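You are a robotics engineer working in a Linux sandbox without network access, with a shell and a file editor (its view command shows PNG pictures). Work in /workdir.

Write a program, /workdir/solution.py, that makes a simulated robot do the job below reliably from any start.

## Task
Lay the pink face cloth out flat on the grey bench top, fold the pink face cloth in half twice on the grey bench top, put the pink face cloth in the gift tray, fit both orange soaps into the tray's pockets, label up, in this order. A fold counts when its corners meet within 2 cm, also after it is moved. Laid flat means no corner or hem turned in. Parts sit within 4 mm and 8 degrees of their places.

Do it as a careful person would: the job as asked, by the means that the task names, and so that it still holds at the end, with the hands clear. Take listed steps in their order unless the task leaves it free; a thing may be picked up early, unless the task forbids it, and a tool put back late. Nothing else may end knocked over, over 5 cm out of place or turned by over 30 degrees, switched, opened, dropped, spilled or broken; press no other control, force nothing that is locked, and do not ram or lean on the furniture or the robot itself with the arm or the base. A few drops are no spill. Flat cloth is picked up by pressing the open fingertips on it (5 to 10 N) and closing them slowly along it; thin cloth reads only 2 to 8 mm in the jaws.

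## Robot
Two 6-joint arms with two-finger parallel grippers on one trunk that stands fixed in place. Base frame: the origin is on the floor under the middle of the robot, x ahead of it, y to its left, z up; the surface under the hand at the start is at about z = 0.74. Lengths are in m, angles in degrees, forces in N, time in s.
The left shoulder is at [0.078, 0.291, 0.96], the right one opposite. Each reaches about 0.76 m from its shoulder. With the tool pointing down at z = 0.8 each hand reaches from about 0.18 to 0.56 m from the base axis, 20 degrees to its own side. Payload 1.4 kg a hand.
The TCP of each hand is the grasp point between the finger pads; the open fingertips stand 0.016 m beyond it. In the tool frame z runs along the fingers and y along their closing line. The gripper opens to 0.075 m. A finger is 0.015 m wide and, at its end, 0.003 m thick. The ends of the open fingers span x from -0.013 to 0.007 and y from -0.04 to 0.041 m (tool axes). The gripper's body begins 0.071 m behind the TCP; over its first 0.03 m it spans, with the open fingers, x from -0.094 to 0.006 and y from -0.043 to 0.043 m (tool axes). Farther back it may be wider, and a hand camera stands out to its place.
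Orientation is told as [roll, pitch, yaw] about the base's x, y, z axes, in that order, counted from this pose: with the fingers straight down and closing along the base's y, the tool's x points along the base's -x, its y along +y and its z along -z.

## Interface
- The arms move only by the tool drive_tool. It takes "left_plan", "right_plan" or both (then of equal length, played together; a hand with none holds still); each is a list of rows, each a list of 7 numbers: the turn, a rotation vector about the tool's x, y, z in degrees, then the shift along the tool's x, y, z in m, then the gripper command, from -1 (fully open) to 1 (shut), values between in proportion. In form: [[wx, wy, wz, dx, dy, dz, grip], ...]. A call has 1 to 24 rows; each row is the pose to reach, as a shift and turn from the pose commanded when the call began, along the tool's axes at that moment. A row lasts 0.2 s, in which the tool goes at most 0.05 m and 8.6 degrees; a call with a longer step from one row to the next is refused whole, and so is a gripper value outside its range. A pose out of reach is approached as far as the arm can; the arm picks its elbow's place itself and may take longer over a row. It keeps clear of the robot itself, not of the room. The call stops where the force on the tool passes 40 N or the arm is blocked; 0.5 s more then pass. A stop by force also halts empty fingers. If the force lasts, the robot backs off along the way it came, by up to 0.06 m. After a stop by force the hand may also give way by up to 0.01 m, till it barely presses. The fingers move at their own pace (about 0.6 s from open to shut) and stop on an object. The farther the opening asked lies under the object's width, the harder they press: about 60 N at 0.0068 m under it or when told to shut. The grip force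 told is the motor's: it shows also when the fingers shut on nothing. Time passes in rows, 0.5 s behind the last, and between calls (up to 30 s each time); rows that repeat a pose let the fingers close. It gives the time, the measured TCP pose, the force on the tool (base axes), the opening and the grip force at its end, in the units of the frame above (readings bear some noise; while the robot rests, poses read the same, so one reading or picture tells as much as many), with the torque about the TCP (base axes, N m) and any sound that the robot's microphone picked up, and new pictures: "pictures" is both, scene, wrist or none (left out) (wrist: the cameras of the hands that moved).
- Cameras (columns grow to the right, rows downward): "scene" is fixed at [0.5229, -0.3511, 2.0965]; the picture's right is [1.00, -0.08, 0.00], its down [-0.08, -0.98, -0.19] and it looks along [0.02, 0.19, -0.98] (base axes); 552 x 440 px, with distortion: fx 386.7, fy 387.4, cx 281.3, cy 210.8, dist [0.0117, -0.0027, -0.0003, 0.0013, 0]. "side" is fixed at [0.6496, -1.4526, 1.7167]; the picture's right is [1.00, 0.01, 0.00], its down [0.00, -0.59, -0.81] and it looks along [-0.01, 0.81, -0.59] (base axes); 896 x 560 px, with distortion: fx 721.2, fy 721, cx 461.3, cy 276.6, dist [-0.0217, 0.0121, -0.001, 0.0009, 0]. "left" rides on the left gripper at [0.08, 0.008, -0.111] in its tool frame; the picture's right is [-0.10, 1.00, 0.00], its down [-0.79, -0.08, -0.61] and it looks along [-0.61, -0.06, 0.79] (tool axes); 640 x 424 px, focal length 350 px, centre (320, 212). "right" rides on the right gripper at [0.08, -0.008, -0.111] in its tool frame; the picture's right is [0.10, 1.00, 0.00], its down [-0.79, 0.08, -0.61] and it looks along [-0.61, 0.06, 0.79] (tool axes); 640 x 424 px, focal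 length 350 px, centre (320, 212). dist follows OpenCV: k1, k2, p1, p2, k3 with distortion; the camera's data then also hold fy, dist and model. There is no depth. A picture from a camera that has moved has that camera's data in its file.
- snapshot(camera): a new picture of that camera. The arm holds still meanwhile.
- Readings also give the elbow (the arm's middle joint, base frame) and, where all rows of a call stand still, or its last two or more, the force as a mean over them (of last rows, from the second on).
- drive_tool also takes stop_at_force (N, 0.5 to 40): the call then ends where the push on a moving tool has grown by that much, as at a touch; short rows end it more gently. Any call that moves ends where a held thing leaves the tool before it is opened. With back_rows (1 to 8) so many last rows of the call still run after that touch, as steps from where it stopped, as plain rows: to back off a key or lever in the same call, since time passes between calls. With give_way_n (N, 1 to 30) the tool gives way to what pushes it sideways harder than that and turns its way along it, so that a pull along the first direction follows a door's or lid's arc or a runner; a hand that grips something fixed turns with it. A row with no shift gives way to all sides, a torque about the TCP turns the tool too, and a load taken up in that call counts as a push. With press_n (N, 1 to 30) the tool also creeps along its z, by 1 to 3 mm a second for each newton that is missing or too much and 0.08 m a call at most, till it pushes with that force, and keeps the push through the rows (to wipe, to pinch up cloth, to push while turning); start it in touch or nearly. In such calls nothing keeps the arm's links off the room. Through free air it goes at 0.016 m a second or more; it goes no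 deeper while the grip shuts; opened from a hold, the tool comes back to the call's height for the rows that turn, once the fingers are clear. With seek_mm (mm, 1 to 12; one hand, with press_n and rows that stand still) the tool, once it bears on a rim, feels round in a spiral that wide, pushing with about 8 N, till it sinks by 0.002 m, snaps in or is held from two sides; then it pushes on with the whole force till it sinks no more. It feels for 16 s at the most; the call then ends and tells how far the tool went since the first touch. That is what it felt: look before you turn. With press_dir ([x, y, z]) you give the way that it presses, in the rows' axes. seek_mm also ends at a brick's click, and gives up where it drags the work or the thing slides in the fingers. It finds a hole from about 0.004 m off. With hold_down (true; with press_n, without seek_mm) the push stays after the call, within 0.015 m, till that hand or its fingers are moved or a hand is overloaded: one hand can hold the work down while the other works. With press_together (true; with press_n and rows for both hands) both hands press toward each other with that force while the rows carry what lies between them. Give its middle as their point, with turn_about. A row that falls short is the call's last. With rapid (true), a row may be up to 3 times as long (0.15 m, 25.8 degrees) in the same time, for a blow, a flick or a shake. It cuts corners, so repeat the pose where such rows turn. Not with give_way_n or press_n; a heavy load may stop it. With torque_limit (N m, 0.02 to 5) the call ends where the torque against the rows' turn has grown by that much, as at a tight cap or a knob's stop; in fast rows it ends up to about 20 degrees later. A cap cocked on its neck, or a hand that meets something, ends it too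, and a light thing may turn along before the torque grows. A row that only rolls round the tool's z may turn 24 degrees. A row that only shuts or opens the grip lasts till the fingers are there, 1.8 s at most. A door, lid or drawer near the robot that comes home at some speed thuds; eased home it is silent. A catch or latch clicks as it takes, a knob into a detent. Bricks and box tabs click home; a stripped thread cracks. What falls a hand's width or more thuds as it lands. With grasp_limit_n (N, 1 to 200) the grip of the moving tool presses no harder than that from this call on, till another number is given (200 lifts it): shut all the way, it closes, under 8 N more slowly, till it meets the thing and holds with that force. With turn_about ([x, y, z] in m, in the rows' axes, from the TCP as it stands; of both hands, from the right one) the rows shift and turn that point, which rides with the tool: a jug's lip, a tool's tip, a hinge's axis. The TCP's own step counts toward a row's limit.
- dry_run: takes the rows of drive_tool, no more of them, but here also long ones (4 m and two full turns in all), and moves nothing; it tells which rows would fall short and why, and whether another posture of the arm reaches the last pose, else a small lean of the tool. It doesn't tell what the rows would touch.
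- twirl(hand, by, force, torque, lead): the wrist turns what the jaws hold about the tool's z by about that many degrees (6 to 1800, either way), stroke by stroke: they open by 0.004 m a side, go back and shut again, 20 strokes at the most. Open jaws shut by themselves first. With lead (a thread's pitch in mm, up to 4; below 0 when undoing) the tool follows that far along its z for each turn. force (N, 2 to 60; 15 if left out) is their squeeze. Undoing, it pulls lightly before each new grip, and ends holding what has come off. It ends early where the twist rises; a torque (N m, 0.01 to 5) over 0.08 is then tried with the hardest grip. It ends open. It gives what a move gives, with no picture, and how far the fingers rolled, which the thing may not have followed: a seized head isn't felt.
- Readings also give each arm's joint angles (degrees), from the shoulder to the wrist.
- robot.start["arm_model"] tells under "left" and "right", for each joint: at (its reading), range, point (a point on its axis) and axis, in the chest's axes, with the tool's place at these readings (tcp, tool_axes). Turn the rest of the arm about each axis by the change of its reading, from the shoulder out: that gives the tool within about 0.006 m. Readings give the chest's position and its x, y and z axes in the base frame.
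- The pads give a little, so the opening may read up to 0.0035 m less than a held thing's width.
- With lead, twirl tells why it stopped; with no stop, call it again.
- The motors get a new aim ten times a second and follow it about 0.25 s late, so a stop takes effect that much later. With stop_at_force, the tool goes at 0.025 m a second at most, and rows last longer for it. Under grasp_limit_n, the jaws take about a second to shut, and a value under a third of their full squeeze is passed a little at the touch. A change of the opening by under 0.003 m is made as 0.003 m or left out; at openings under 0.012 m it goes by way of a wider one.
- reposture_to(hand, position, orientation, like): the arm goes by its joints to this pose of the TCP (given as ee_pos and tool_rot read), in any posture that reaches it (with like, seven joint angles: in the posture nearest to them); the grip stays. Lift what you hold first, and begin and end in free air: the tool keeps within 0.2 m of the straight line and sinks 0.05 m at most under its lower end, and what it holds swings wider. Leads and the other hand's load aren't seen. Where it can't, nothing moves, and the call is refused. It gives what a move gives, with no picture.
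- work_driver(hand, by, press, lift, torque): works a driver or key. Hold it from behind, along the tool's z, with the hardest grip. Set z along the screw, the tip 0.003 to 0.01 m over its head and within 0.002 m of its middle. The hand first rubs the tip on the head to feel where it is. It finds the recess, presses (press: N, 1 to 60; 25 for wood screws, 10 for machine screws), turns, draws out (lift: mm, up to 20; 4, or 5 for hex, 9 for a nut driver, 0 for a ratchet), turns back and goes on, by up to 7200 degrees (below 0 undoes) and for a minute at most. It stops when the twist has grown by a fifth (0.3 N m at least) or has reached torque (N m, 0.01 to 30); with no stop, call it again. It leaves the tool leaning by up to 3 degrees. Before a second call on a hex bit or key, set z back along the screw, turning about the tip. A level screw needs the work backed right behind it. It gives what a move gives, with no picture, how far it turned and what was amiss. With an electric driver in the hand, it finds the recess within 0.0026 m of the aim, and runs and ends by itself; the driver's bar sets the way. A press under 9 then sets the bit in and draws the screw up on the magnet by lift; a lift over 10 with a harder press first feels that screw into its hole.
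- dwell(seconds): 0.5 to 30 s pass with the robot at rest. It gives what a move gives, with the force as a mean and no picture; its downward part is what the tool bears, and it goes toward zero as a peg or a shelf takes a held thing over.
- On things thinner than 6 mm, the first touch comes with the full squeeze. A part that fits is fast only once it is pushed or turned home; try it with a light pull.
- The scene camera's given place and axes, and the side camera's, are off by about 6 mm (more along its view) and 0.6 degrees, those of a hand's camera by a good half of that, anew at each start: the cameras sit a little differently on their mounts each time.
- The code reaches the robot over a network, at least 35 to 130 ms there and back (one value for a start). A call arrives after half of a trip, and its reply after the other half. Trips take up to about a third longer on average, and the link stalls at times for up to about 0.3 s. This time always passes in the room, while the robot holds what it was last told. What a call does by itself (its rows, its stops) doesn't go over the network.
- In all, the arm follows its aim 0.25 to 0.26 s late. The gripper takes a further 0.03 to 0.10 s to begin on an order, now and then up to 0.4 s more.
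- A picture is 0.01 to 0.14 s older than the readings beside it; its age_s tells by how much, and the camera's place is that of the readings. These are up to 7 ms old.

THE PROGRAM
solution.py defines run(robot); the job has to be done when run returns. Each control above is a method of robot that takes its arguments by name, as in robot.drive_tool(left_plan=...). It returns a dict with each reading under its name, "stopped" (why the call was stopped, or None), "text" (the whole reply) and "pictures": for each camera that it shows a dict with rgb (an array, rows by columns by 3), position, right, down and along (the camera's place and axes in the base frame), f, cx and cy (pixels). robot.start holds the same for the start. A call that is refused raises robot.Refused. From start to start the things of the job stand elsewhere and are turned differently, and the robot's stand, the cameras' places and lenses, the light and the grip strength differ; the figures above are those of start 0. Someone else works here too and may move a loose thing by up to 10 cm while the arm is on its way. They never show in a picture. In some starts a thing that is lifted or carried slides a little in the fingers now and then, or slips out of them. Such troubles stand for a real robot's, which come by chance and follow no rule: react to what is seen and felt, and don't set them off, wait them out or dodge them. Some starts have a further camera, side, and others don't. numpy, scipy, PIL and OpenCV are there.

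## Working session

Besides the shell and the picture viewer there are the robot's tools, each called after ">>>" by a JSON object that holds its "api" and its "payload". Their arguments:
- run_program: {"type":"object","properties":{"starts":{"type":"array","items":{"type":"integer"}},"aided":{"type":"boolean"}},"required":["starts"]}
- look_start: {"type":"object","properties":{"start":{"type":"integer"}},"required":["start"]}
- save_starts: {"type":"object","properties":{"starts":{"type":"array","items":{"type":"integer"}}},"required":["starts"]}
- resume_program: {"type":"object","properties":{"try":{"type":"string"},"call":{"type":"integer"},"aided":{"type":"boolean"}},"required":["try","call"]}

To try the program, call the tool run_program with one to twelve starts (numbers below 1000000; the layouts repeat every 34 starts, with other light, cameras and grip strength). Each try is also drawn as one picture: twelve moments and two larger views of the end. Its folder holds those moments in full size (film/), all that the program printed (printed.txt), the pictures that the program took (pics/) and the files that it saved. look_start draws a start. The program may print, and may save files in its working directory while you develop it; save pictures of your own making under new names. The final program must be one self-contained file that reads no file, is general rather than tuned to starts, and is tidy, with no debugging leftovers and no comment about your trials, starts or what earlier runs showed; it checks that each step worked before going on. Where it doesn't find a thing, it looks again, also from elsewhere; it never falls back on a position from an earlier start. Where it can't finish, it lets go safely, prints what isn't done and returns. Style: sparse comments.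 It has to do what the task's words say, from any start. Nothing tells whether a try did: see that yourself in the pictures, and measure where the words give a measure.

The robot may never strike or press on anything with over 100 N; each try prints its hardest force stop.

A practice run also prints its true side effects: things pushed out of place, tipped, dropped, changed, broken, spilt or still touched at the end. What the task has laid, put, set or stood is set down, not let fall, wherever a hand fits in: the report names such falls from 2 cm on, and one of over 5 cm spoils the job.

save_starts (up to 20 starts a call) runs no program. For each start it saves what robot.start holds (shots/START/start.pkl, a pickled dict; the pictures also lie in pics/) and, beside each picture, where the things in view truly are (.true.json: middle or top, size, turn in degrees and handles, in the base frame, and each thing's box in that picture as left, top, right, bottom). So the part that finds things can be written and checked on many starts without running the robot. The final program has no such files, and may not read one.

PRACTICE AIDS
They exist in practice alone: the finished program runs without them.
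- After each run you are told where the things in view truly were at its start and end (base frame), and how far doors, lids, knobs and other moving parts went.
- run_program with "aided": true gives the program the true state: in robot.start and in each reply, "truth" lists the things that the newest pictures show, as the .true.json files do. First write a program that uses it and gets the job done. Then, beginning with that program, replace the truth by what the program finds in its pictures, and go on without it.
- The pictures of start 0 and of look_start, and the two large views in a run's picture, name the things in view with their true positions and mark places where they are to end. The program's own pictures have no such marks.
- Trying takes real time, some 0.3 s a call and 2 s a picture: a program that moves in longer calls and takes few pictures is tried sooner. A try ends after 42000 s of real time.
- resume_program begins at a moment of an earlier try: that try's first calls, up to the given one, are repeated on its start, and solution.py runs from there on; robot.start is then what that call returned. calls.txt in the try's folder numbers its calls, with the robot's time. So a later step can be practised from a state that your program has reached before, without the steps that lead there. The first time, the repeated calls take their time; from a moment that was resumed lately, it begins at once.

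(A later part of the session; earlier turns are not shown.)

```bash
cd /workdir; cat src/a_base.py; cat src/b_vision.py
```

```text
"""Spread a face cloth, fold it twice, lay it in the gift tray and seat two soaps."""
import itertools
import math
import re

import cv2
import numpy as np
from scipy.optimize import least_squares
from scipy.spatial.transform import Rotation as Rot

BENCH = 0.74
TIP = 0.016
SPAN = 0.075
CLOTH = 0.265
SIGN = {'left': 1.0, 'right': -1.0}
HANDS = tuple(SIGN)
UP = np.array([0.0, 0.0, 1.0])
DOWN = np.diag([-1.0, 1.0, -1.0])


class Failed(Exception):
    """A step that did not work."""


# ---------------------------------------------------------------- geometry

def norm(v):
    return float(np.linalg.norm(v))


def unit(v):
    return np.asarray(v, float) / max(norm(v), 1e-9)


def bearing(v):
    return math.degrees(math.atan2(v[1], v[0]))


def heading(a):
    return np.array([math.cos(math.radians(a)), math.sin(math.radians(a))])


def left_of(v):
    return np.array([-v[1], v[0]])


def wrap(a, period=360):
    return (a + period / 2) % period - period / 2


def rx(a):
    c, s = math.cos(a), math.sin(a)
    return np.array([[1, 0, 0], [0, c, -s], [0, s, c]])


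def ry(a):
    c, s = math.cos(a), math.sin(a)
    return np.array([[c, 0, s], [0, 1, 0], [-s, 0, c]])


def rz(a):
    c, s = math.cos(a), math.sin(a)
    return np.array([[c, -s, 0], [s, c, 0], [0, 0, 1]])


def turn_of(vector):
    return cv2.Rodrigues(np.asarray(vector, float))[0]


def turn_between(a, b):
    return Rot.from_matrix(a.T @ b).as_rotvec()


def tool(yaw, pitch=0.0, roll=0.0):
    """Fingers down and closing across `yaw`; pitch points them along it, roll to its left."""
    return rz(math.radians(yaw)) @ rx(math.radians(roll)) @ ry(-math.radians(pitch)) @ DOWN


def over(xy, height, R):
    """TCP position that has the fingertips `height` above the bench at xy."""
    return np.array([xy[0], xy[1], BENCH + height]) - TIP * R[:, 2]


def tips(p, R):
    return p + TIP * R[:, 2]


# ---------------------------------------------------------------- arm model

UPPER, FORE, WRIST, BEND = 0.264, 0.2522, 0.0737, math.radians(13.76)
HAND = np.array([0.044, 0.0, 0.1666])
LIMITS = np.radians([[-144, 169], [-84, 114], [38, 171], [-82, 82], [7, 173], [-112, 112]])
STIFFNESS = np.array([80.0, 80.0, 80.0, 10.0, 10.0, 10.0])
FRICTION = np.radians([0.3, 1.2, 0.9, 0.65, 0.4, 0.55])
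# Spheres round the gripper, the wrist and the camera: tool x, y, z and radius.
BULK = np.array([[0, 0.03, 0, 0.012], [0, -0.03, 0, 0.012], [-0.02, 0.04, -0.09, 0.022],
                 [-0.02, -0.04, -0.09, 0.022], [-0.06, 0, -0.095, 0.045],
                 [-0.044, 0, -0.1666, 0.069], [0.09, 0, -0.111, 0.02]])
PLATFORM = np.array([0.175, 0.41, 0.865])


def base_of(hand):
    return np.array([0.06, 0.3 * SIGN[hand], 0.96])


def forward(hand, q):
    """TCP position, orientation and position Jacobian at joint angles q."""
    s = SIGN[hand]
    A = rz(-s * q[0])

    def link(a):
        return A[:, 0] * math.sin(a) + UP * math.cos(a)

    shoulder = base_of(hand) + 0.02 * A[:, 0]
    elbow = shoulder + UPPER * link(q[1])
    knuckle = elbow + FORE * link(q[1] + q[2] - BEND)
    pitch = q[1] + q[2] + q[3]
    wrist = knuckle + WRIST * link(pitch)
    B = A @ ry(pitch - math.pi)
    C = B @ rx(s * (q[4] - math.pi / 2))
    R = C @ rz(s * q[5]) @ DOWN
    p = wrist + R @ HAND
    axes = np.array([-s * UP, A[:, 1], A[:, 1], A[:, 1], s * B[:, 0], s * C[:, 2]])
    points = np.array([base_of(hand), shoulder, elbow, knuckle, wrist, wrist])
    return p, R, np.cross(axes, p - points).T


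def inverse(hand, p, R):
    s = SIGN[hand]
    w = p - R @ HAND - base_of(hand)
    azimuth = math.atan2(w[1], w[0])
    M = rz(-azimuth) @ R @ DOWN
    pitch = math.atan2(M[0, 2], M[2, 2]) + math.pi
    x = math.hypot(w[0], w[1]) - 0.02 - WRIST * math.sin(pitch)
    z = w[2] - WRIST * math.cos(pitch)
    k = (x * x + z * z - UPPER ** 2 - FORE ** 2) / (2 * UPPER * FORE)
    if abs(k) > 1:
        return None
    bend = math.acos(k)
    lift = math.atan2(x, z) - math.atan2(FORE * math.sin(bend), UPPER + FORE * k)
    side = math.asin(-max(-1.0, min(1.0, M[1, 2])))
    return np.array([-s * azimuth, lift, bend + BEND, pitch - lift - bend - BEND,
                     s * side + math.pi / 2, s * math.atan2(M[1, 0], M[1, 1])])


def reaches(hand, p, R):
    q = inverse(hand, p, R)
    if q is None or (q < LIMITS[:, 0]).any() or (q > LIMITS[:, 1]).any():
        return False
    centres = p + BULK[:, :3] @ R.T
    beyond = np.maximum(np.c_[centres[:, 0], abs(centres[:, 1]), centres[:, 2]] - PLATFORM, 0)
    post = np.linalg.norm(centres[:, :2] - base_of(hand)[:2], axis=1) - 0.06
    return bool((np.minimum(np.linalg.norm(beyond, axis=1), post) > BULK[:, 3]).all())


def gap_between(a, b):
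    """Free room between two grippers at poses a and b."""
    ca, cb = a[0] + BULK[:, :3] @ a[1].T, b[0] + BULK[:, :3] @ b[1].T
    return float((np.linalg.norm(ca[:, None] - cb, axis=2) - BULK[:, 3, None] - BULK[:, 3]).min())


def leaning(hand, xy, height, R):
    """The pose nearest to R with the fingertips at a place, leaning as far as the reach needs."""
    out = unit(np.asarray(xy) - base_of(hand)[:2])
    axis = np.array([out[1], -out[0], 0])
    for twist in (0, 10, -10, 20, -20, 35, -35):
        for tilt in [*range(0, 76, 2), *range(-2, -30, -2)]:
            Q = turn_of(axis * math.radians(tilt)) @ rz(math.radians(twist)) @ R
            if reaches(hand, over(xy, height, Q), Q):
                return over(xy, height, Q), Q
    raise Failed(f'the {hand} hand cannot reach [{xy[0]:.2f}, {xy[1]:.2f}]')


def grasps(hand, xy, wanted, slack=0):
    """Ways to set the fingertips down at xy, near one of the (yaw, roll) wanted: (cost, orientation)."""
    found = []
    margin = 0.012 * unit(np.asarray(xy) - base_of(hand)[:2])
    for rank, (yaw, roll) in enumerate(wanted):
        for off in range(-slack, slack + 1, 10 if slack > 20 else 5):
            for pitch in range(-32, 37, 4):
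                R = tool(yaw + off, pitch, roll)
                if all(reaches(hand, over(xy + k * margin, z, R), R) for k, z in ((-0.5, -0.02), (1, 0), (1, 0.04))):
                    found.append((abs(off) + 0.7 * abs(pitch) + 12 * rank, R))
    return sorted(found, key=lambda f: f[0])


def across(direction):
    """Both ways of closing the fingers across a direction."""
    return [(bearing(direction), 0), (bearing(direction) + 180, 0)]


def along(inward, lean):
    """Both ways of closing the fingers along a direction, pointing into it by `lean`."""
    return [(bearing(inward) - 90, lean), (bearing(inward) + 90, -lean)]


def yaw_of(R):
    return bearing(R[:, 1]) - 90


def pitch_of(R):
    return math.degrees(math.asin(R[:2, 2] @ heading(yaw_of(R))))


# ---------------------------------------------------------------- pictures

# Corners of a finger in the tool frame, y counted outward from its pad.
FINGER = np.array([[0.008, 0, 0.016], [0.008, 0.003, 0.016], [-0.013, 0, 0.016], [-0.013, 0.003, 0.016],
                   [0.007, 0.025, -0.05], [0.007, -0.001, -0.05], [-0.05, -0.001, -0.05],
                   [-0.04, 0.028, -0.05], [0.007, 0.025, -0.075]])
HOUSING = np.array([[x, y, z] for x in (0.006, -0.09) for y in (-0.046, 0.046) for z in (-0.056, -0.1)])


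class View:
    """A picture with its camera, and its colours as measured against the grey bench."""

    def __init__(self, picture):
        self.rgb = np.asarray(picture['rgb'], np.float32)
        self.at = np.array(picture['position'], float)
        u, _, vt = np.linalg.svd([picture['right'], picture['down'], picture['along']])
        self.axes = u @ vt
        self.K = np.array([[picture['f'], 0, picture['cx']],
                           [0, picture.get('fy') or picture['f'], picture['cy']], [0, 0, 1.0]])
        self.dist = np.array(np.zeros(5) if picture.get('dist') is None else picture['dist'], float)
        self.seen = np.ones(self.rgb.shape[:2], np.uint8)
        self.grey = None

    def pixels(self, points):
        c = (np.asarray(points, float) - self.at) @ self.axes.T
        depth = np.maximum(c[..., 2], 1e-3)
        x, y = c[..., 0] / depth, c[..., 1] / depth
        k1, k2, p1, p2, k3 = self.dist
        r2 = np.minimum(x * x + y * y, 2.0)
        g = 1 + r2 * (k1 + r2 * (k2 + r2 * k3))
        x, y = x * g + 2 * p1 * x * y + p2 * (r2 + 2 * x * x), y * g + p1 * (r2 + 2 * y * y) + 2 * p2 * x * y
        return np.stack([self.K[0, 0] * x + self.K[0, 2], self.K[1, 1] * y + self.K[1, 2]], -1)

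    def hide(self, points):
        hull = cv2.convexHull(self.pixels(points).astype(np.int32))
        cv2.fillConvexPoly(self.seen, hull, 0)
        cv2.polylines(self.seen, [hull], True, 0, 4)

    def hide_gripper(self, p, R, width):
        for part in [HOUSING] + [(FINGER + [0, width / 2, 0]) * [1, s, 1] for s in (1, -1)]:
            self.hide(p + part @ R.T)

    def hide_pink(self):
        r, g, b = cv2.split(cv2.blur(self.rgb, (5, 5)) / self.grey)
        pink = (r > 1.1 * g) & (g - b < 0.03 * g + 0.4 * (r - g))
        pink = cv2.morphologyEx(pink.astype(np.uint8), cv2.MORPH_OPEN, np.ones((7, 7), np.uint8))
        self.seen[cv2.dilate(pink, np.ones((9, 9), np.uint8)) > 0] = 0

    def mount_error(self, p, R, width):
        """How far the camera sits from its given place, in tool axes, going by the fingertips."""
        ends = p + np.array([[0.007, s * (width / 2 + 0.0016), TIP] for s in (1, -1)]) @ R.T
        grey = cv2.GaussianBlur(self.rgb.mean(2), (0, 0), 0.8)
        found = []
        for u, v in self.pixels(ends).astype(int):
            window = grey[v - 30:v + 40, u - 32:u + 33]
            dark, bright = np.percentile(window, (4, 60))
            labels = cv2.connectedComponents((window < (dark + bright) / 2).astype(np.uint8))[1]
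            rows, columns = np.nonzero(labels == np.bincount(labels[-1], minlength=2)[1:].argmax() + 1)
            if bright < 1.6 * dark or not len(rows) or rows.min() < 3:
                return None
            end = columns[rows < rows.min() + 3]
            if np.ptp(end) > 14:
                return None
            found.append([u - 32 + end.mean(), v - 30 + rows.min() - 0.5])
        fit = least_squares(lambda d: (self.pixels(ends - R @ d) - found).ravel(), np.zeros(3), x_scale=0.001)
        return fit.x if abs(fit.fun).max() < 4 and norm(fit.x) < 0.015 else None

    def balance(self, region=None):
        """Take the commonest nearly colourless tone as the bench's grey."""
        rgb = cv2.blur(self.rgb, (5, 5))
        use = (self.seen > 0) if region is None else region
        px = rgb[use & (rgb.max(2) < 250) & (rgb.min(2) > 45)][::3]
        ab = np.log(px[:, [0, 2]] / px[:, 1:2])
        plain = (ab[:, 0] < 0.12) & (abs(ab[:, 1] + 0.03) < 0.18) & (ab[:, 0] > -0.22)
        self.grey = np.median(px[plain], 0) if plain.sum() > 200 else np.full(3, 160.0)


class Patch:
    """A view redrawn from straight above on a level plane; columns run along x, rows along y."""

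    def __init__(self, view, low, high, res, z=BENCH + 0.003):
        self.low, self.res = np.array(low, float), res
        xs, ys = np.meshgrid(np.arange(low[0], high[0], res), np.arange(low[1], high[1], res))
        uv = view.pixels(np.stack([xs, ys, np.full_like(xs, z)], -1)).astype(np.float32)
        rgb = cv2.remap(view.rgb, uv, None, cv2.INTER_LINEAR, borderMode=cv2.BORDER_REPLICATE)
        self.seen = cv2.remap(view.seen, uv, None, cv2.INTER_NEAREST) > 0
        self.xy = np.stack([xs, ys], -1)
        rgb = cv2.GaussianBlur(rgb, (0, 0), 0.8)
        self.glare = rgb[..., 0] > 249
        rgb = rgb * (view.grey[1] / view.grey)
        self.light = rgb[..., 1] / view.grey[1]
        self.red = (rgb[..., 0] - rgb[..., 1]) / (rgb[..., 1] + 12)
        self.yellow = (rgb[..., 1] - rgb[..., 2]) / (rgb[..., 1] + 12)
        self.rgb = rgb  #DEV

    def place(self, px):
        return self.low + np.asarray(px, float) * self.res

    def pink(self):
        level = np.where(self.yellow < 0.03 + 0.4 * self.red, self.red, 0).astype(np.float32)
        size = int(0.03 / self.res) | 1
        smooth = cv2.blur(level, (size // 5 | 1, size // 5 | 1))
        peak = cv2.dilate(smooth, np.ones((size, size), np.uint8))
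        # The cloth is the first thing to be overexposed, and then loses its colour.
        mask = (level > np.clip(0.5 * peak, 0.06, 0.17)) | (self.glare & (self.yellow < 0.09))
        mask &= self.seen & (self.light > 0.2)
        return cv2.morphologyEx(mask.astype(np.uint8), cv2.MORPH_OPEN, np.ones((3, 3), np.uint8))

    def wood(self):
        return ramp(self.yellow, 0.08, 0.18) * ramp(self.red, -0.08, -0.02) * self.seen

    def mean_over(self, level, yaw, *boxes):
        """At each place, the mean level in boxes (x, y, half length, half width) turned by yaw."""
        half = int(max(math.hypot(abs(x) + a, abs(y) + b) for x, y, a, b in boxes) / self.res) + 2
        xy = np.stack(np.meshgrid(*[np.arange(-half, half + 1) * self.res] * 2), -1)
        u, v = xy @ heading(yaw), xy @ heading(yaw + 90)
        kernel = sum(np.clip(0.5 + np.minimum(a - abs(u - x), b - abs(v - y)) / self.res, 0, 1)
                     for x, y, a, b in boxes)
        return cv2.filter2D(level.astype(np.float32), -1, kernel / kernel.sum(), borderType=cv2.BORDER_CONSTANT)


def ramp(level, start, end):
    return np.clip((level - start) / (end - start), 0, 1)


def fit_line(points):
    middle = points.mean(0)
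    return middle, np.linalg.svd(points - middle, full_matrices=False)[2][0]


def crossing(a, b):
    return a[0] + a[1] * np.linalg.solve(np.c_[a[1], -b[1]], b[0] - a[0])[0]


class Corner:
    def __init__(self, index, xy, inward, angle):
        self.index, self.xy, self.inward, self.angle = index, xy, inward, angle


class Outline:
    """The cloth's silhouette: points 2 mm apart, anticlockwise, and its corners."""

    STEP = 0.002

    def __init__(self, points):
        if cv2.contourArea(points.astype(np.float32), True) < 0:
            points = points[::-1]
        points = sum(np.roll(points, k, 0) for k in range(-2, 3)) / 5
        ring = np.vstack([points, points[:1]])
        run = np.r_[0, np.cumsum(np.linalg.norm(np.diff(ring, axis=0), axis=1))]
        at = np.arange(0, run[-1], self.STEP)
        self.points = np.c_[np.interp(at, run, ring[:, 0]), np.interp(at, run, ring[:, 1])]
        m = cv2.moments((self.points * 1000).astype(np.float32))
        self.area = m['m00'] / 1e6
        self.centre = np.array([m['m10'], m['m01']]) / m['m00'] / 1000
        self.corners = self.find_corners()

    def stretch(self, a, b):
        return self.points[np.arange(a, b + 1) % len(self.points)]

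    def find_corners(self):
        pts = self.points
        ahead = np.roll(pts, -14, 0) - np.roll(pts, -3, 0)
        behind = np.roll(pts, 3, 0) - np.roll(pts, 14, 0)
        bend = wrap(np.degrees(np.arctan2(ahead[:, 1], ahead[:, 0]) - np.arctan2(behind[:, 1], behind[:, 0])))
        bend = sum(np.roll(bend, k) for k in range(-3, 4)) / 7
        peak = np.max([np.roll(bend, k) for k in range(-12, 13)], 0)
        corners = []
        for i in np.flatnonzero((bend >= peak) & (bend > 38)):
            inward = unit(unit(ahead[i]) - unit(behind[i]))
            near = self.stretch(i - 6, i + 6)
            k = int(np.argmin(near @ inward))
            corners.append(Corner(i + k - 6, near[k], inward, 180 - bend[i]))
        return corners

    def between(self, a, b):
        return self.stretch(a.index, a.index + (b.index - a.index) % len(self.points))

    def bulge(self, a, b):
        """How far the outline strays from the straight line from corner a on to corner b."""
        return float(abs((self.between(a, b) - a.xy) @ left_of(unit(b.xy - a.xy))).max())

    def quad(self):
        """The four crossings of the sides of the enclosing rectangle, each side fitted by itself."""
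        box = cv2.boxPoints(cv2.minAreaRect((self.points * 1000).astype(np.float32))) / 1000
        if cv2.contourArea(box.astype(np.float32), True) < 0:
            box = box[::-1]
        ends = [int(np.argmin(np.linalg.norm(self.points - c, axis=1))) for c in box]
        lines = []
        for a, b in zip(ends, ends[1:] + ends[:1]):
            side = self.stretch(a, a + (b - a) % len(self.points))
            lines.append(fit_line(side[len(side) // 10:len(side) - len(side) // 10]))
        return np.array([crossing(lines[i - 1], lines[i]) for i in range(4)])

    def is_like(self, other):
        return np.linalg.norm(self.points[::5, None] - other.points, axis=2).min(1).mean() < 0.005

    def is_flat(self):
        if self.area < 0.955 * CLOTH ** 2:
            return False
        quad = self.quad()
        sides = np.linalg.norm(quad - np.roll(quad, 1, 0), axis=1)
        cut = max(np.linalg.norm(self.points - c, axis=1).min() for c in quad)
        return sides.min() > 0.955 * CLOTH and cut < 0.011

    def is_folded(self, length, width):
        """Whether it is about a rectangle of these shares of the cloth's side."""
        if not -0.02 < self.area / CLOTH ** 2 - length * width < 0.075:
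            return False
        quad = self.quad()
        sides = np.sort(np.linalg.norm(quad - np.roll(quad, 1, 0), axis=1))
        return abs(sides - 0.01 - CLOTH * np.repeat([width, length], 2)).max() < 0.035


def find_cloth(view):
    patch = Patch(view, (0.05, -0.85), (1.0, 0.95), 0.0015)
    mask = cv2.morphologyEx(patch.pink(), cv2.MORPH_CLOSE, np.ones((3, 3), np.uint8))
    contours = cv2.findContours(mask, cv2.RETR_EXTERNAL, cv2.CHAIN_APPROX_NONE)[0]
    best, most = None, 0.03
    for contour in contours:
        if 0.006 < cv2.contourArea(contour) * patch.res ** 2 < 1.4 * CLOTH ** 2:
            inside = cv2.drawContours(np.zeros_like(mask), [contour], 0, 1, -1) > 0
            pinkness = np.percentile(patch.red[inside] - patch.yellow[inside], 80)
            if pinkness > most:
                best, most = contour, pinkness
    return None if best is None else Outline(patch.place(best[:, 0]))


def match_outline(view, points, xy, radius, search, z):
    """Where a hand camera sees the stretch of the outline round xy: the shift, or None."""
    res, half = 0.001, 1.5 * radius + search
    patch = Patch(view, xy - half, xy + half, res, BENCH + z)
    sample = np.where(patch.seen, 2.0 * patch.pink() - 1, 0)
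    pad = int(search / res)
    drawn = np.zeros(np.add(sample.shape, 2 * pad), np.uint8)
    cv2.fillPoly(drawn, [np.round(((points - patch.low) / res + pad) * 8).astype(np.int32)], 1, shift=3)
    drawn = 2 * drawn.astype(np.float32) - 1
    shifts = (pad - np.stack(np.meshgrid(np.arange(2 * pad + 1), np.arange(2 * pad + 1)), -1)) * res
    shift = np.zeros(2)
    for spread in (max(radius, 0.8 * search), radius, radius):
        weight = np.exp(-((patch.xy - xy - shift) ** 2).sum(-1) / (2 * spread ** 2)) * patch.seen
        if (weight * (sample > 0)).sum() < 0.03 * weight.sum():
            return None
        score = cv2.matchTemplate(drawn, (sample * weight / weight.sum()).astype(np.float32), cv2.TM_CCORR)
        best = np.unravel_index(np.argmax(score - 0.015 * (shifts ** 2).sum(-1) / search ** 2), score.shape)
        shift = shifts[best]
    DBG['match'] = round(float(score[best]), 2)  #DEV
    return shift if score[best] > 0.7 and abs(shift).max() < search else None


def span_of(view, xy, way, out, heights):
    """The length of a fold's lower part from its free end to its crease, along the side near xy; or None."""
    span = 0.0
    for ahead, z in zip((way, -way), heights):
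        patch = Patch(view, xy - 0.17, xy + 0.17, 0.0008, BENCH + z)
        mask = cv2.morphologyEx(patch.pink(), cv2.MORPH_CLOSE, np.ones((5, 5), np.uint8))
        contours = cv2.findContours(mask, cv2.RETR_EXTERNAL, cv2.CHAIN_APPROX_NONE)[0]
        if not contours:
            return None
        x, y = np.array([ahead, out]) @ (patch.place(max(contours, key=cv2.contourArea)[:, 0]) - xy).T
        end = abs(y - 0.015) < 0.05
        end &= x > x[end].max(initial=0) - 0.02
        depth = y[end].max(initial=0) - y
        lane = end & (depth > 0.025) & (depth < 0.06)
        if not lane.any():
            return None
        span += np.median(x[lane])
    return span
```

```bash
cd /workdir; cat src/c_rig.py; cat src/d_things.py
```

```text
# ---------------------------------------------------------------- motion

class Arm:
    """What one arm was told, what it is meant to do, and how it lags."""

    def __init__(self, pose, width):
        self.sent = self.goal = pose
        self.width = width
        self.adrift = False
        self.side = np.zeros(6)
        self.lead = np.array([-FRICTION, FRICTION])
        self.mounts = []
        self.grey = None


class Rig:
    """Moves the hands through absolute poses, leading each joint by its friction."""

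    def __init__(self, robot):
        self.robot = robot
        self.reply = robot.start
        self.scene = None, None
        self.has_side = 'side' in self.reply.get('pictures', {})
        self.arms = {h: Arm(self.pose(h), 0.0 if self.squeeze(h) > 3 else self.width(h)) for h in HANDS}
        for hand in HANDS:
            if hand in self.reply.get('pictures', {}):
                self.hand_view(hand)

    def pose(self, hand):
        R = Rot.from_euler('xyz', self.reply[hand + '_tool_rot'], degrees=True).as_matrix() @ DOWN
        return np.array(self.reply[hand + '_ee_pos'], float), R

    def width(self, hand):
        return self.reply[hand + '_width']

    def squeeze(self, hand):
        return self.reply[hand + '_finger_force']

    def aims(self, hand, poses, push):
        arm = self.arms[hand]
        before, aims = inverse(hand, *arm.goal), []
        for p, R, width in poses:
            q = inverse(hand, p, R)
            if q is not None and before is not None:
                arm.side = np.clip(arm.side + (q - before) / math.radians(0.25), -1, 1)
                lead = arm.lead.mean(0) + arm.side * (arm.lead[1] - arm.lead[0]) / 2
                if push:
                    lead = lead - push * forward(hand, q)[2][2] / STIFFNESS
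                p, R, _ = forward(hand, q + lead)
            aims.append((p, R, width))
            before = q
        return aims

    @staticmethod
    def subdivide(starts, paths, step, degrees):
        rows, now = {h: [] for h in paths}, dict(starts)
        for stops in zip(*paths.values()):
            legs, count = {}, 1
            for hand, stop in zip(paths, stops):
                p0, R0, w0 = now[hand]
                now[hand] = p, R, w = [old if new is None else new for old, new in zip(now[hand], stop)]
                legs[hand] = p0, R0, w0, p - p0, turn_between(R0, R), w - w0
                count = max(count, math.ceil(norm(p - p0) / step - 1e-6),
                            math.ceil(math.degrees(norm(legs[hand][4])) / degrees - 1e-6))
            for hand, (p0, R0, w0, dp, dr, dw) in legs.items():
                rows[hand] += [(p0 + f * dp, R0 @ turn_of(f * dr), w0 + f * dw)
                               for f in np.arange(1, count + 1) / count]
        return rows

    def plans(self, rows):
        plans = {}
        for hand, poses in rows.items():
            (p0, R0), before = self.arms[hand].sent, np.zeros(3)
            plan = plans[hand + '_plan'] = []
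            for p, R, width in poses:
                turn = np.degrees(turn_between(R0, R))
                before = min((turn, turn - 360 * unit(turn)), key=lambda t: norm(t - before))
                plan.append(np.r_[before, R0.T @ (p - p0), np.clip(round(1 - 2 * width / SPAN, 4), -1, 1)].tolist())
        return plans

    def feasible(self, rows):
        sparse = {h: r[::-math.ceil(len(r) / 24)][::-1] for h, r in rows.items()}
        text = self.robot.dry_run(**self.plans(sparse))['text']
        if 'fall short' in text: log('  | DRY', text[:200])  #DEV
        return 'fall short' not in text

    def move(self, paths, step=0.03, push=0.0, hold=0, check=False, pictures=None, **options):
        """Play paths of (position, orientation, opening), None keeping a value; True if not cut short."""
        arms = {h: self.arms[h] for h in paths}
        sides = {h: a.side for h, a in arms.items()}
        pace = 3 if options.get('rapid') else 1
        poses = self.subdivide({h: (*a.goal, a.width) for h, a in arms.items()}, paths, step, 7.5 * pace)
        aims = {h: self.aims(h, poses[h], push) for h in arms}
        rows = self.subdivide({h: (*a.sent, a.width) for h, a in arms.items()}, aims, 0.049 * pace, 8.4 * pace)
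        if check and not self.feasible(rows):
            for hand, arm in arms.items():
                arm.side = sides[hand]
            return False
        rows = {h: r + r[-1:] * hold for h, r in rows.items()}
        left = len(next(iter(rows.values())))
        while left:
            done = min(left, 24)
            extra = {'pictures': pictures} if pictures and done == left else {}
            self.reply = self.robot.drive_tool(**self.plans({h: r[:done] for h, r in rows.items()}),
                                               **options, **extra)
            dev_reply(self.reply)  #DEV
            short = re.findall(r'out of reach.*?row (\d+).*?short by ([\d.]+) m', self.reply['text'])
            if short:
                done = min(int(row) for row, _ in short)
            for hand, arm in arms.items():
                *arm.sent, arm.width = rows[hand][done - 1]
                arm.adrift |= bool(short)
            if self.reply['stopped'] or any(float(by) > 0.003 for _, by in short):
                for hand, arm in arms.items():
                    arm.goal, arm.side = self.pose(hand), np.zeros(6)
                    if self.reply['stopped']:
                        arm.sent = arm.goal
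                return False
            rows, left = {h: r[done:] for h, r in rows.items()}, left - done
        for hand, arm in arms.items():
            arm.goal = poses[hand][-1][:2]
        return True

    def stay(self, hands, rows=1, **options):
        return self.move({h: [(None, None, None)] * rows for h in hands}, **options)

    def grip(self, hands, width, **options):
        return self.move({h: [(None, None, width)] for h in hands}, **options)

    def travel(self, goals, width=None, then=None, **options):
        """Go to poses through free air along the joints' own arcs, and on through `then`."""
        paths = {}
        for hand, goal in goals.items():
            q0, q1 = inverse(hand, *self.arms[hand].goal), inverse(hand, *goal)
            paths[hand] = [(*goal, width)] if q0 is None else (q0, q1)
        count = 1
        for hand, ends in paths.items():
            if len(ends) == 2:
                (p0, R0), (p1, R1) = self.arms[hand].goal, goals[hand]
                count = max(count, math.ceil(norm(p1 - p0) / 0.037),
                            math.ceil(math.degrees(norm(turn_between(R0, R1))) / 7))
        for hand, ends in paths.items():
            if len(ends) == 2:
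                floor = min(self.arms[hand].goal[0][2], goals[hand][0][2])
                steps = [forward(hand, ends[0] + (ends[1] - ends[0]) * k / count)[:2] for k in range(1, count + 1)]
                paths[hand] = [(np.r_[p[:2], max(p[2], floor)], R, width) for p, R in steps]
            else:
                paths[hand] = ends * count
            paths[hand] += then[hand] if then else []
        return self.move(paths, step=0.044, check=True, **options)

    def settle(self, hands, within=0.002, tries=3, **options):
        """Work off what the joints' friction has left of the error."""
        for _ in range(tries):
            astray = []
            for hand in hands:
                arm, now = self.arms[hand], self.pose(hand)
                if norm(now[0] - arm.goal[0]) < within and norm(turn_between(now[1], arm.goal[1])) < 0.02:
                    continue
                wanted, reached = inverse(hand, *arm.goal), inverse(hand, *now)
                if wanted is None or reached is None:
                    continue
                astray.append(hand)
                for j, error in enumerate(wanted - reached):
                    if abs(error) > math.radians(0.07):
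                        if abs(arm.side[j]) > 0.9:
                            arm.lead[int(arm.side[j] > 0), j] += 0.9 * error
                        arm.side[j] = math.copysign(1, error)
                arm.lead = np.clip(arm.lead, np.array([-FRICTION, FRICTION]) - 0.025,
                                   np.array([-FRICTION, FRICTION]) + 0.025)
            if not astray:
                break
            self.stay(hands, 2, **options)

    def rise(self, hands, height, width=None):
        """Straight up until the fingertips are that high."""
        paths = {}
        for hand in hands:
            p, R = self.arms[hand].goal
            end = tips(p, R)
            if end[2] < BENCH + height - 0.002:
                paths[hand] = [(*leaning(hand, end[:2], height, R), width)]
        return self.move(paths) if paths else True

    def park(self, hands=HANDS):
        """Out of the way at the sides, with open fingers."""
        goals = {}
        for hand in hands:
            R = tool(55 * SIGN[hand])
            goal = over((0.21, 0.53 * SIGN[hand]), 0.17, R), R
            if norm(self.arms[hand].goal[0] - goal[0]) > 0.01:
                goals[hand] = goal
        self.rise(goals, 0.1)
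        if goals and not self.travel(goals, SPAN):
            for hand in goals:
                self.arms[hand].adrift = True
        for hand, (p, R) in goals.items():
            arm = self.arms[hand]
            if arm.adrift:
                rpy = Rot.from_matrix(R @ DOWN).as_euler('xyz', degrees=True)
                try:
                    self.reply = self.robot.reposture_to(hand=hand, position=p.tolist(), orientation=rpy.tolist())
                except self.robot.Refused:
                    continue
                dev_show(self, hand, 'reposture')  #DEV
                arm.sent = arm.goal = self.pose(hand) if self.reply['stopped'] else (p, R)
                arm.side, arm.adrift = np.zeros(6), False

    def hand_view(self, hand):
        """The hand camera's picture in the last reply, placed by the fingertips that it shows."""
        if hand not in self.reply.get('pictures', {}):
            self.stay([hand], pictures='wrist')
        arm, view = self.arms[hand], View(self.reply['pictures'][hand])
        p, R = self.pose(hand)
        if self.width(hand) > 0.035 and self.squeeze(hand) < 2:
            error = view.mount_error(p, R, self.width(hand))
            if error is not None:
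                arm.mounts.append(error)
        if arm.mounts:
            view.at = view.at + R @ np.median(arm.mounts, 0)
        view.hide_gripper(p, R, self.width(hand))
        view.balance()
        return view

    def fixed_view(self, camera='scene'):
        reply = self.robot.snapshot(camera=camera)
        dev_reply(reply)  #DEV
        view = View(reply['pictures'][camera])
        ahead = [[0.3, -0.3, BENCH], [0.75, -0.3, BENCH], [0.75, 0.35, BENCH], [0.3, 0.35, BENCH]]
        region = cv2.fillConvexPoly(np.zeros_like(view.seen), view.pixels(ahead).astype(np.int32), 1)
        view.balance(region > 0)
        return view

    def outlooks(self):
        """Views of the bench: the scene camera's first, then those from elsewhere."""
        self.park()
        if self.scene[0] is not self.reply:
            self.scene = self.reply, self.fixed_view()
        yield self.scene[1]
        yield self.fixed_view()
        if self.has_side:
            yield self.fixed_view('side')
        for y in (0.25, 0.0):
            for hand in HANDS:
                R = tool(0, 55)
                if self.travel({hand: leaning(hand, (0.4, y * SIGN[hand]), 0.4, R)}, hold=1, pictures='wrist'):
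                    view = self.hand_view(hand)
                    self.park()
                    yield view

    def search(self, finder, what):
        for view in self.outlooks():
            found = finder(view)
            if found:
                return found
        raise Failed(f'{what} is not to be seen')

# ---------------------------------------------------------------- the tray and the soaps

# The tray's frame lies at the middle of its rim, x toward the pockets; a soap's at its centre, x lengthwise.
TRAY = np.array([0.134, 0.103, 0.032])
WALL, DIVIDER = 0.006, 0.069
BED, HALF_BED = np.array([-0.031, 0, -0.027]), 0.097
POCKETS = np.array([[0.1, 0.0462, -0.003], [0.1, -0.0462, -0.003]])
LIP, POCKET_DEPTH = np.array([0.022, 0.0277, 0]), 0.008
SOAP, ROUND, BAND = np.array([0.026, 0.02, 0.01]), 0.0018, 0.0143
CUBE = np.array([[x, y, z] for x in (1, -1) for y in (1, -1) for z in (1, -1)])
BRIGHT, WARM, WOODEN = np.array([[0.4, 0.4, 0.4], [1, 0, -1], [1, 1, -1]])


def level_pose(xy, z, yaw):
    return np.array([xy[0], xy[1], z]), rz(math.radians(yaw))


def points_of(pose, points):
    return pose[0] + np.asarray(points, float) @ pose[1].T


def within(frame, pose):
    """A pose as told in another's frame."""
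    return frame[1].T @ (pose[0] - frame[0]), frame[1].T @ pose[1]


def carried(frame, pose):
    return frame[0] + frame[1] @ pose[0], frame[1] @ pose[1]


def tray_edges():
    """Edges as (start, end, the way across them, the colour that is lost on crossing)."""
    x, y = TRAY[:2] - WALL / 2
    bars = [((-x, y, 0), (x, y, 0)), ((x, y, 0), (x, -y, 0)), ((x, -y, 0), (-x, -y, 0)),
            ((-x, -y, 0), (-x, y, 0)), ((DIVIDER, y, 0), (DIVIDER, -y, 0))]
    edges = []
    for a, b in np.array(bars):
        run = unit(b - a) * WALL
        for out in (np.cross(run, UP), np.cross(UP, run)):
            edges.append((a + run + out / 2, b - run + out / 2, out, WOODEN))
    for pocket, side in itertools.product(POCKETS, ((1, 0, 0), (-1, 0, 0), (0, 1, 0), (0, -1, 0))):
        middle, run = pocket + side * LIP, 0.9 * np.cross(side, UP) * LIP
        edges.append((middle - run, middle + run, -np.array(side), BRIGHT))
    return edges


def soap_edges(eye):
    """The edges of a soap that are seen from `eye`, a point in its frame."""
    x, y, z = np.eye(3)
    core, edges = SOAP - ROUND, []
    faces = [s * axis for axis in (z, y, x) for s in (1, -1)]
    shown = [face @ eye > abs(face) @ SOAP + 0.05 * norm(eye) for face in faces]
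    for i, face in enumerate(faces):
        for j, other in enumerate(faces):
            if not shown[i] or face @ other or shown[j] and i > 0:
                continue
            run, axis = np.cross(face, other), (face + other) * core
            out = unit(face + other) if shown[j] else unit(np.cross(run, eye - axis))
            middle, end = axis + ROUND * out * np.sign(out @ (face + other)), abs(run) @ core
            spans = [(-end, -BAND - 0.001), (BAND + 0.001, end)] if run @ x else [(-end, end)]
            if shown[j]:
                spans = [(0.002 - BAND, BAND - 0.002)] if run @ x else spans
            edges += [(middle + a * run, middle + b * run, other, BRIGHT if shown[j] else WARM) for a, b in spans]
        if shown[i] and not face @ x:
            run = np.cross(face, x) * core
            edges += [(face * SOAP + s * BAND * x - run, face * SOAP + s * BAND * x + run, -s * x, WARM)
                      for s in (1, -1)]
    return edges


def fit_edges(view, edges, pose, doubt, step, blurs):
    """Pull a pose, known to `doubt` (shifts, turns), onto the picture's edges: (share of them found, pose)."""
    rows = [(a + f * (b - a), unit(b - a), unit(out), colour) for a, b, out, colour in edges
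            for f in np.linspace(0, 1, int(norm(b - a) / step) + 2)]
    points, tangents, outs, colours = map(np.array, zip(*rows))
    image = cv2.GaussianBlur(view.rgb / view.grey.astype(np.float32), (0, 0), 0.7)
    prior = np.diag(1 / np.r_[doubt[:3], np.radians(doubt[3:])] ** 2)
    x = np.zeros(6)

    def moved(x):
        return pose[0] + x[:3], turn_of(x[3:]) @ pose[1]

    def project(x, offset=0):
        return view.pixels(points_of(moved(x), points + offset))

    def drops(at, normal, offsets):
        uv = (at[:, None] + offsets[:, None] * normal[:, None]).astype(np.float32)
        gap = (1.2 * normal[:, None]).astype(np.float32)
        before, after = (cv2.remap(image, uv + s * gap, None, cv2.INTER_LINEAR) for s in (-1, 1))
        seen = np.minimum(*(cv2.remap(view.seen, uv + 2 * s * gap, None, cv2.INTER_NEAREST) for s in (-1, 1)))
        return np.maximum(((before - after) * colours[:, None]).sum(-1), 0) * seen, seen

    for blur in blurs:
        at = project(x)
        normal = (project(x, 1e-3 * tangents) - at)[:, ::-1] * [1, -1]
        normal *= np.sign((normal * (project(x, 1e-3 * outs) - at)).sum(1, keepdims=True))
        normal /= np.linalg.norm(normal, axis=1, keepdims=True) + 1e-9
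        offsets = np.arange(-2 * blur - 1, 2 * blur + 1.1, 0.5)
        pull = drops(at, normal, offsets)[0] ** 3 * np.exp(-0.5 * (offsets / blur) ** 2)
        shift = pull @ offsets / (pull.sum(1) + 1e-9)
        weight = np.minimum(np.cbrt(pull.max(1)) / 0.15, 1) ** 2 / (blur ** 2 + 2 * shift ** 2) / 4
        J = np.stack([((project(x + d) - at) * normal).sum(1) / 1e-4 for d in 1e-4 * np.eye(6)], 1)
        x += np.linalg.solve(J.T * weight @ J + prior, J.T @ (weight * shift) * 1.3 - prior @ x)
    drop, seen = drops(project(x), normal, np.zeros(1))
    return float(np.minimum(drop / 0.12, 1).sum() / max(seen.sum(), 0.25 * len(seen))), moved(x)


def fit_tray(view, pose, doubt, blurs=(8, 6, 5, 4, 3, 3, 2, 2, 1.5, 1.5, 1.5)):
    return fit_edges(view, tray_edges(), pose, doubt, 0.003, blurs)


def fit_soap(view, pose, doubt, blurs=(8, 6, 5, 4, 3, 3, 2, 2)):
    for stage in (blurs, (2, 1.5, 1.5, 1.5)):
        edges = soap_edges(pose[1].T @ (view.at - pose[0]))
        if not edges:
            return 0.0, pose
        score, pose = fit_edges(view, edges, pose, doubt, 0.0012, stage)
    return score, pose


def best_of(fits):
    return max(fits, key=lambda fit: fit[0])


def rough_tray(view, low, high, yaws):
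    """The place and yaw, but for a half turn, at which the tray's outline best fits the wood in view."""
    patch = Patch(view, low, high, 0.004, BENCH + 0.02)
    wood, (a, b) = (2 * patch.wood() - 1) * patch.seen * (1 - patch.pink()), TRAY[:2]
    margin = [(s * (a + 0.02), 0, 0.015, b) for s in (1, -1)] + [(0, s * (b + 0.02), a, 0.015) for s in (1, -1)]
    scores = np.array([patch.mean_over(wood, yaw, (0, 0, a, b)) - 0.5 * patch.mean_over(wood, yaw, *margin)
                       for yaw in yaws])
    k, row, column = np.unravel_index(scores.argmax(), scores.shape)
    DBG['rough'] = round(float(scores.max()), 2)  #DEV
    return (patch.xy[row, column], yaws[k]) if scores.max() > 0.2 else None


def find_tray(view, least=0.35):
    """The tray's pose in a fixed camera's picture, or None."""
    rough = rough_tray(view, (0.05, -0.85), (1.0, 0.75), np.arange(0, 180, 5))
    if rough is None:
        return None
    score, pose = best_of(fit_tray(view, level_pose(rough[0], BENCH + TRAY[2], rough[1] + flip),
                                   (0.02, 0.02, 0.005, 0.3, 0.3, 5), (4, 3, 3, 2, 2, 1.5, 1.5))
                          for flip in (0, 180))
    DBG['tray'] = DBG['rough'], score  #DEV
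    return pose if score > least else None


def sight_tray(view, guess, least=0.62):
    """The tray's full pose in a hand camera's picture, or None."""
    doubt = (0.02, 0.02, 0.012, 4, 4, 5)
    fits = [fit_tray(view, guess, doubt)]
    if fits[0][0] < 0.85:
        rough = rough_tray(view, guess[0][:2] - 0.3, guess[0][:2] + 0.3,
                           bearing(guess[1][:, 0]) + np.arange(-30, 31, 5))
        for dx, dy in [(0, 0), (1, 0), (-1, 0), (0, 1), (0, -1), (1, 1), (1, -1), (-1, 1), (-1, -1)] if rough else []:
            start = level_pose(rough[0] + 0.011 * np.array([dx, dy]), BENCH + TRAY[2], rough[1])
            fits.append(fit_tray(view, start, doubt, (14, 12, 10, 8, 8, 6, 6, 5, 4, 3, 3, 2, 2, 1.5, 1.5)))
    score, pose = best_of(fits)
    DBG['tray'] = [round(f[0], 2) for f in fits]  #DEV
    return pose if score > least else None


def sight_soap(view, guess, spread=0.008):
    """The full pose of a soap that lies about at `guess`, or None."""
    doubt = (0.01, 0.01, 0.008, 4, 4, 10)
    offsets = [(0, 0, 0), (1, 0, 0), (-1, 0, 0), (0, 1, 0), (0, -1, 0), (0, 0, 1), (0, 0, -1)]
    fits = [fit_soap(view, (guess[0] + spread * np.array(offset), guess[1]), doubt) for offset in offsets]
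    score, pose = best_of(fits)
    DBG['soap'] = [round(f[0], 2) for f in fits]  #DEV
    return pose if score > 0.6 else None


def find_soaps(view, low=(0.1, -0.7), high=(0.78, 0.6), z=BENCH + 0.014):
    """Rough poses of the soaps that lie label up, the clearest first."""
    patch = Patch(view, low, high, 0.002, z + SOAP[2])
    orange = ramp(patch.red + patch.yellow, 0, 0.9) * patch.seen
    green = ramp(patch.red, 0, -0.4) * (patch.yellow > -0.02) * patch.seen
    middle, half, yaws, scores = (SOAP[0] + BAND) / 2, (SOAP[0] - BAND) / 2, np.arange(0, 180, 10), []
    for yaw in yaws:
        ends = np.minimum(*(patch.mean_over(orange, yaw, (s * middle, 0, half, SOAP[1])) for s in (1, -1)))
        band = patch.mean_over(orange, yaw, (0, 0, BAND - 0.003, SOAP[1]))
        stripe = np.maximum(*(patch.mean_over(green, yaw, (0, s * 0.015, 0.012, 0.005)) for s in (1, -1)))
        scores.append(np.maximum(ends - band, 0) * (0.25 + ramp(stripe, 0.02, 0.3)))
    scores = np.array(scores)
    best, found = scores.max(0), []
    while best.max() > max(0.08, 0.25 * scores.max()) and len(found) < 2:
        spot = np.unravel_index(best.argmax(), best.shape)
        DBG.setdefault('soaps', []).append(round(float(best.max()), 2))  #DEV
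        found.append(level_pose(patch.xy[spot], z, yaws[scores[:, spot[0], spot[1]].argmax()]))
        best[np.linalg.norm(patch.xy - patch.xy[spot], axis=2) < 0.055] = 0
    DBG.setdefault('soaps', []).append(round(float(best.max()), 2))  #DEV
    return found


DBG = {}  #DEV
```

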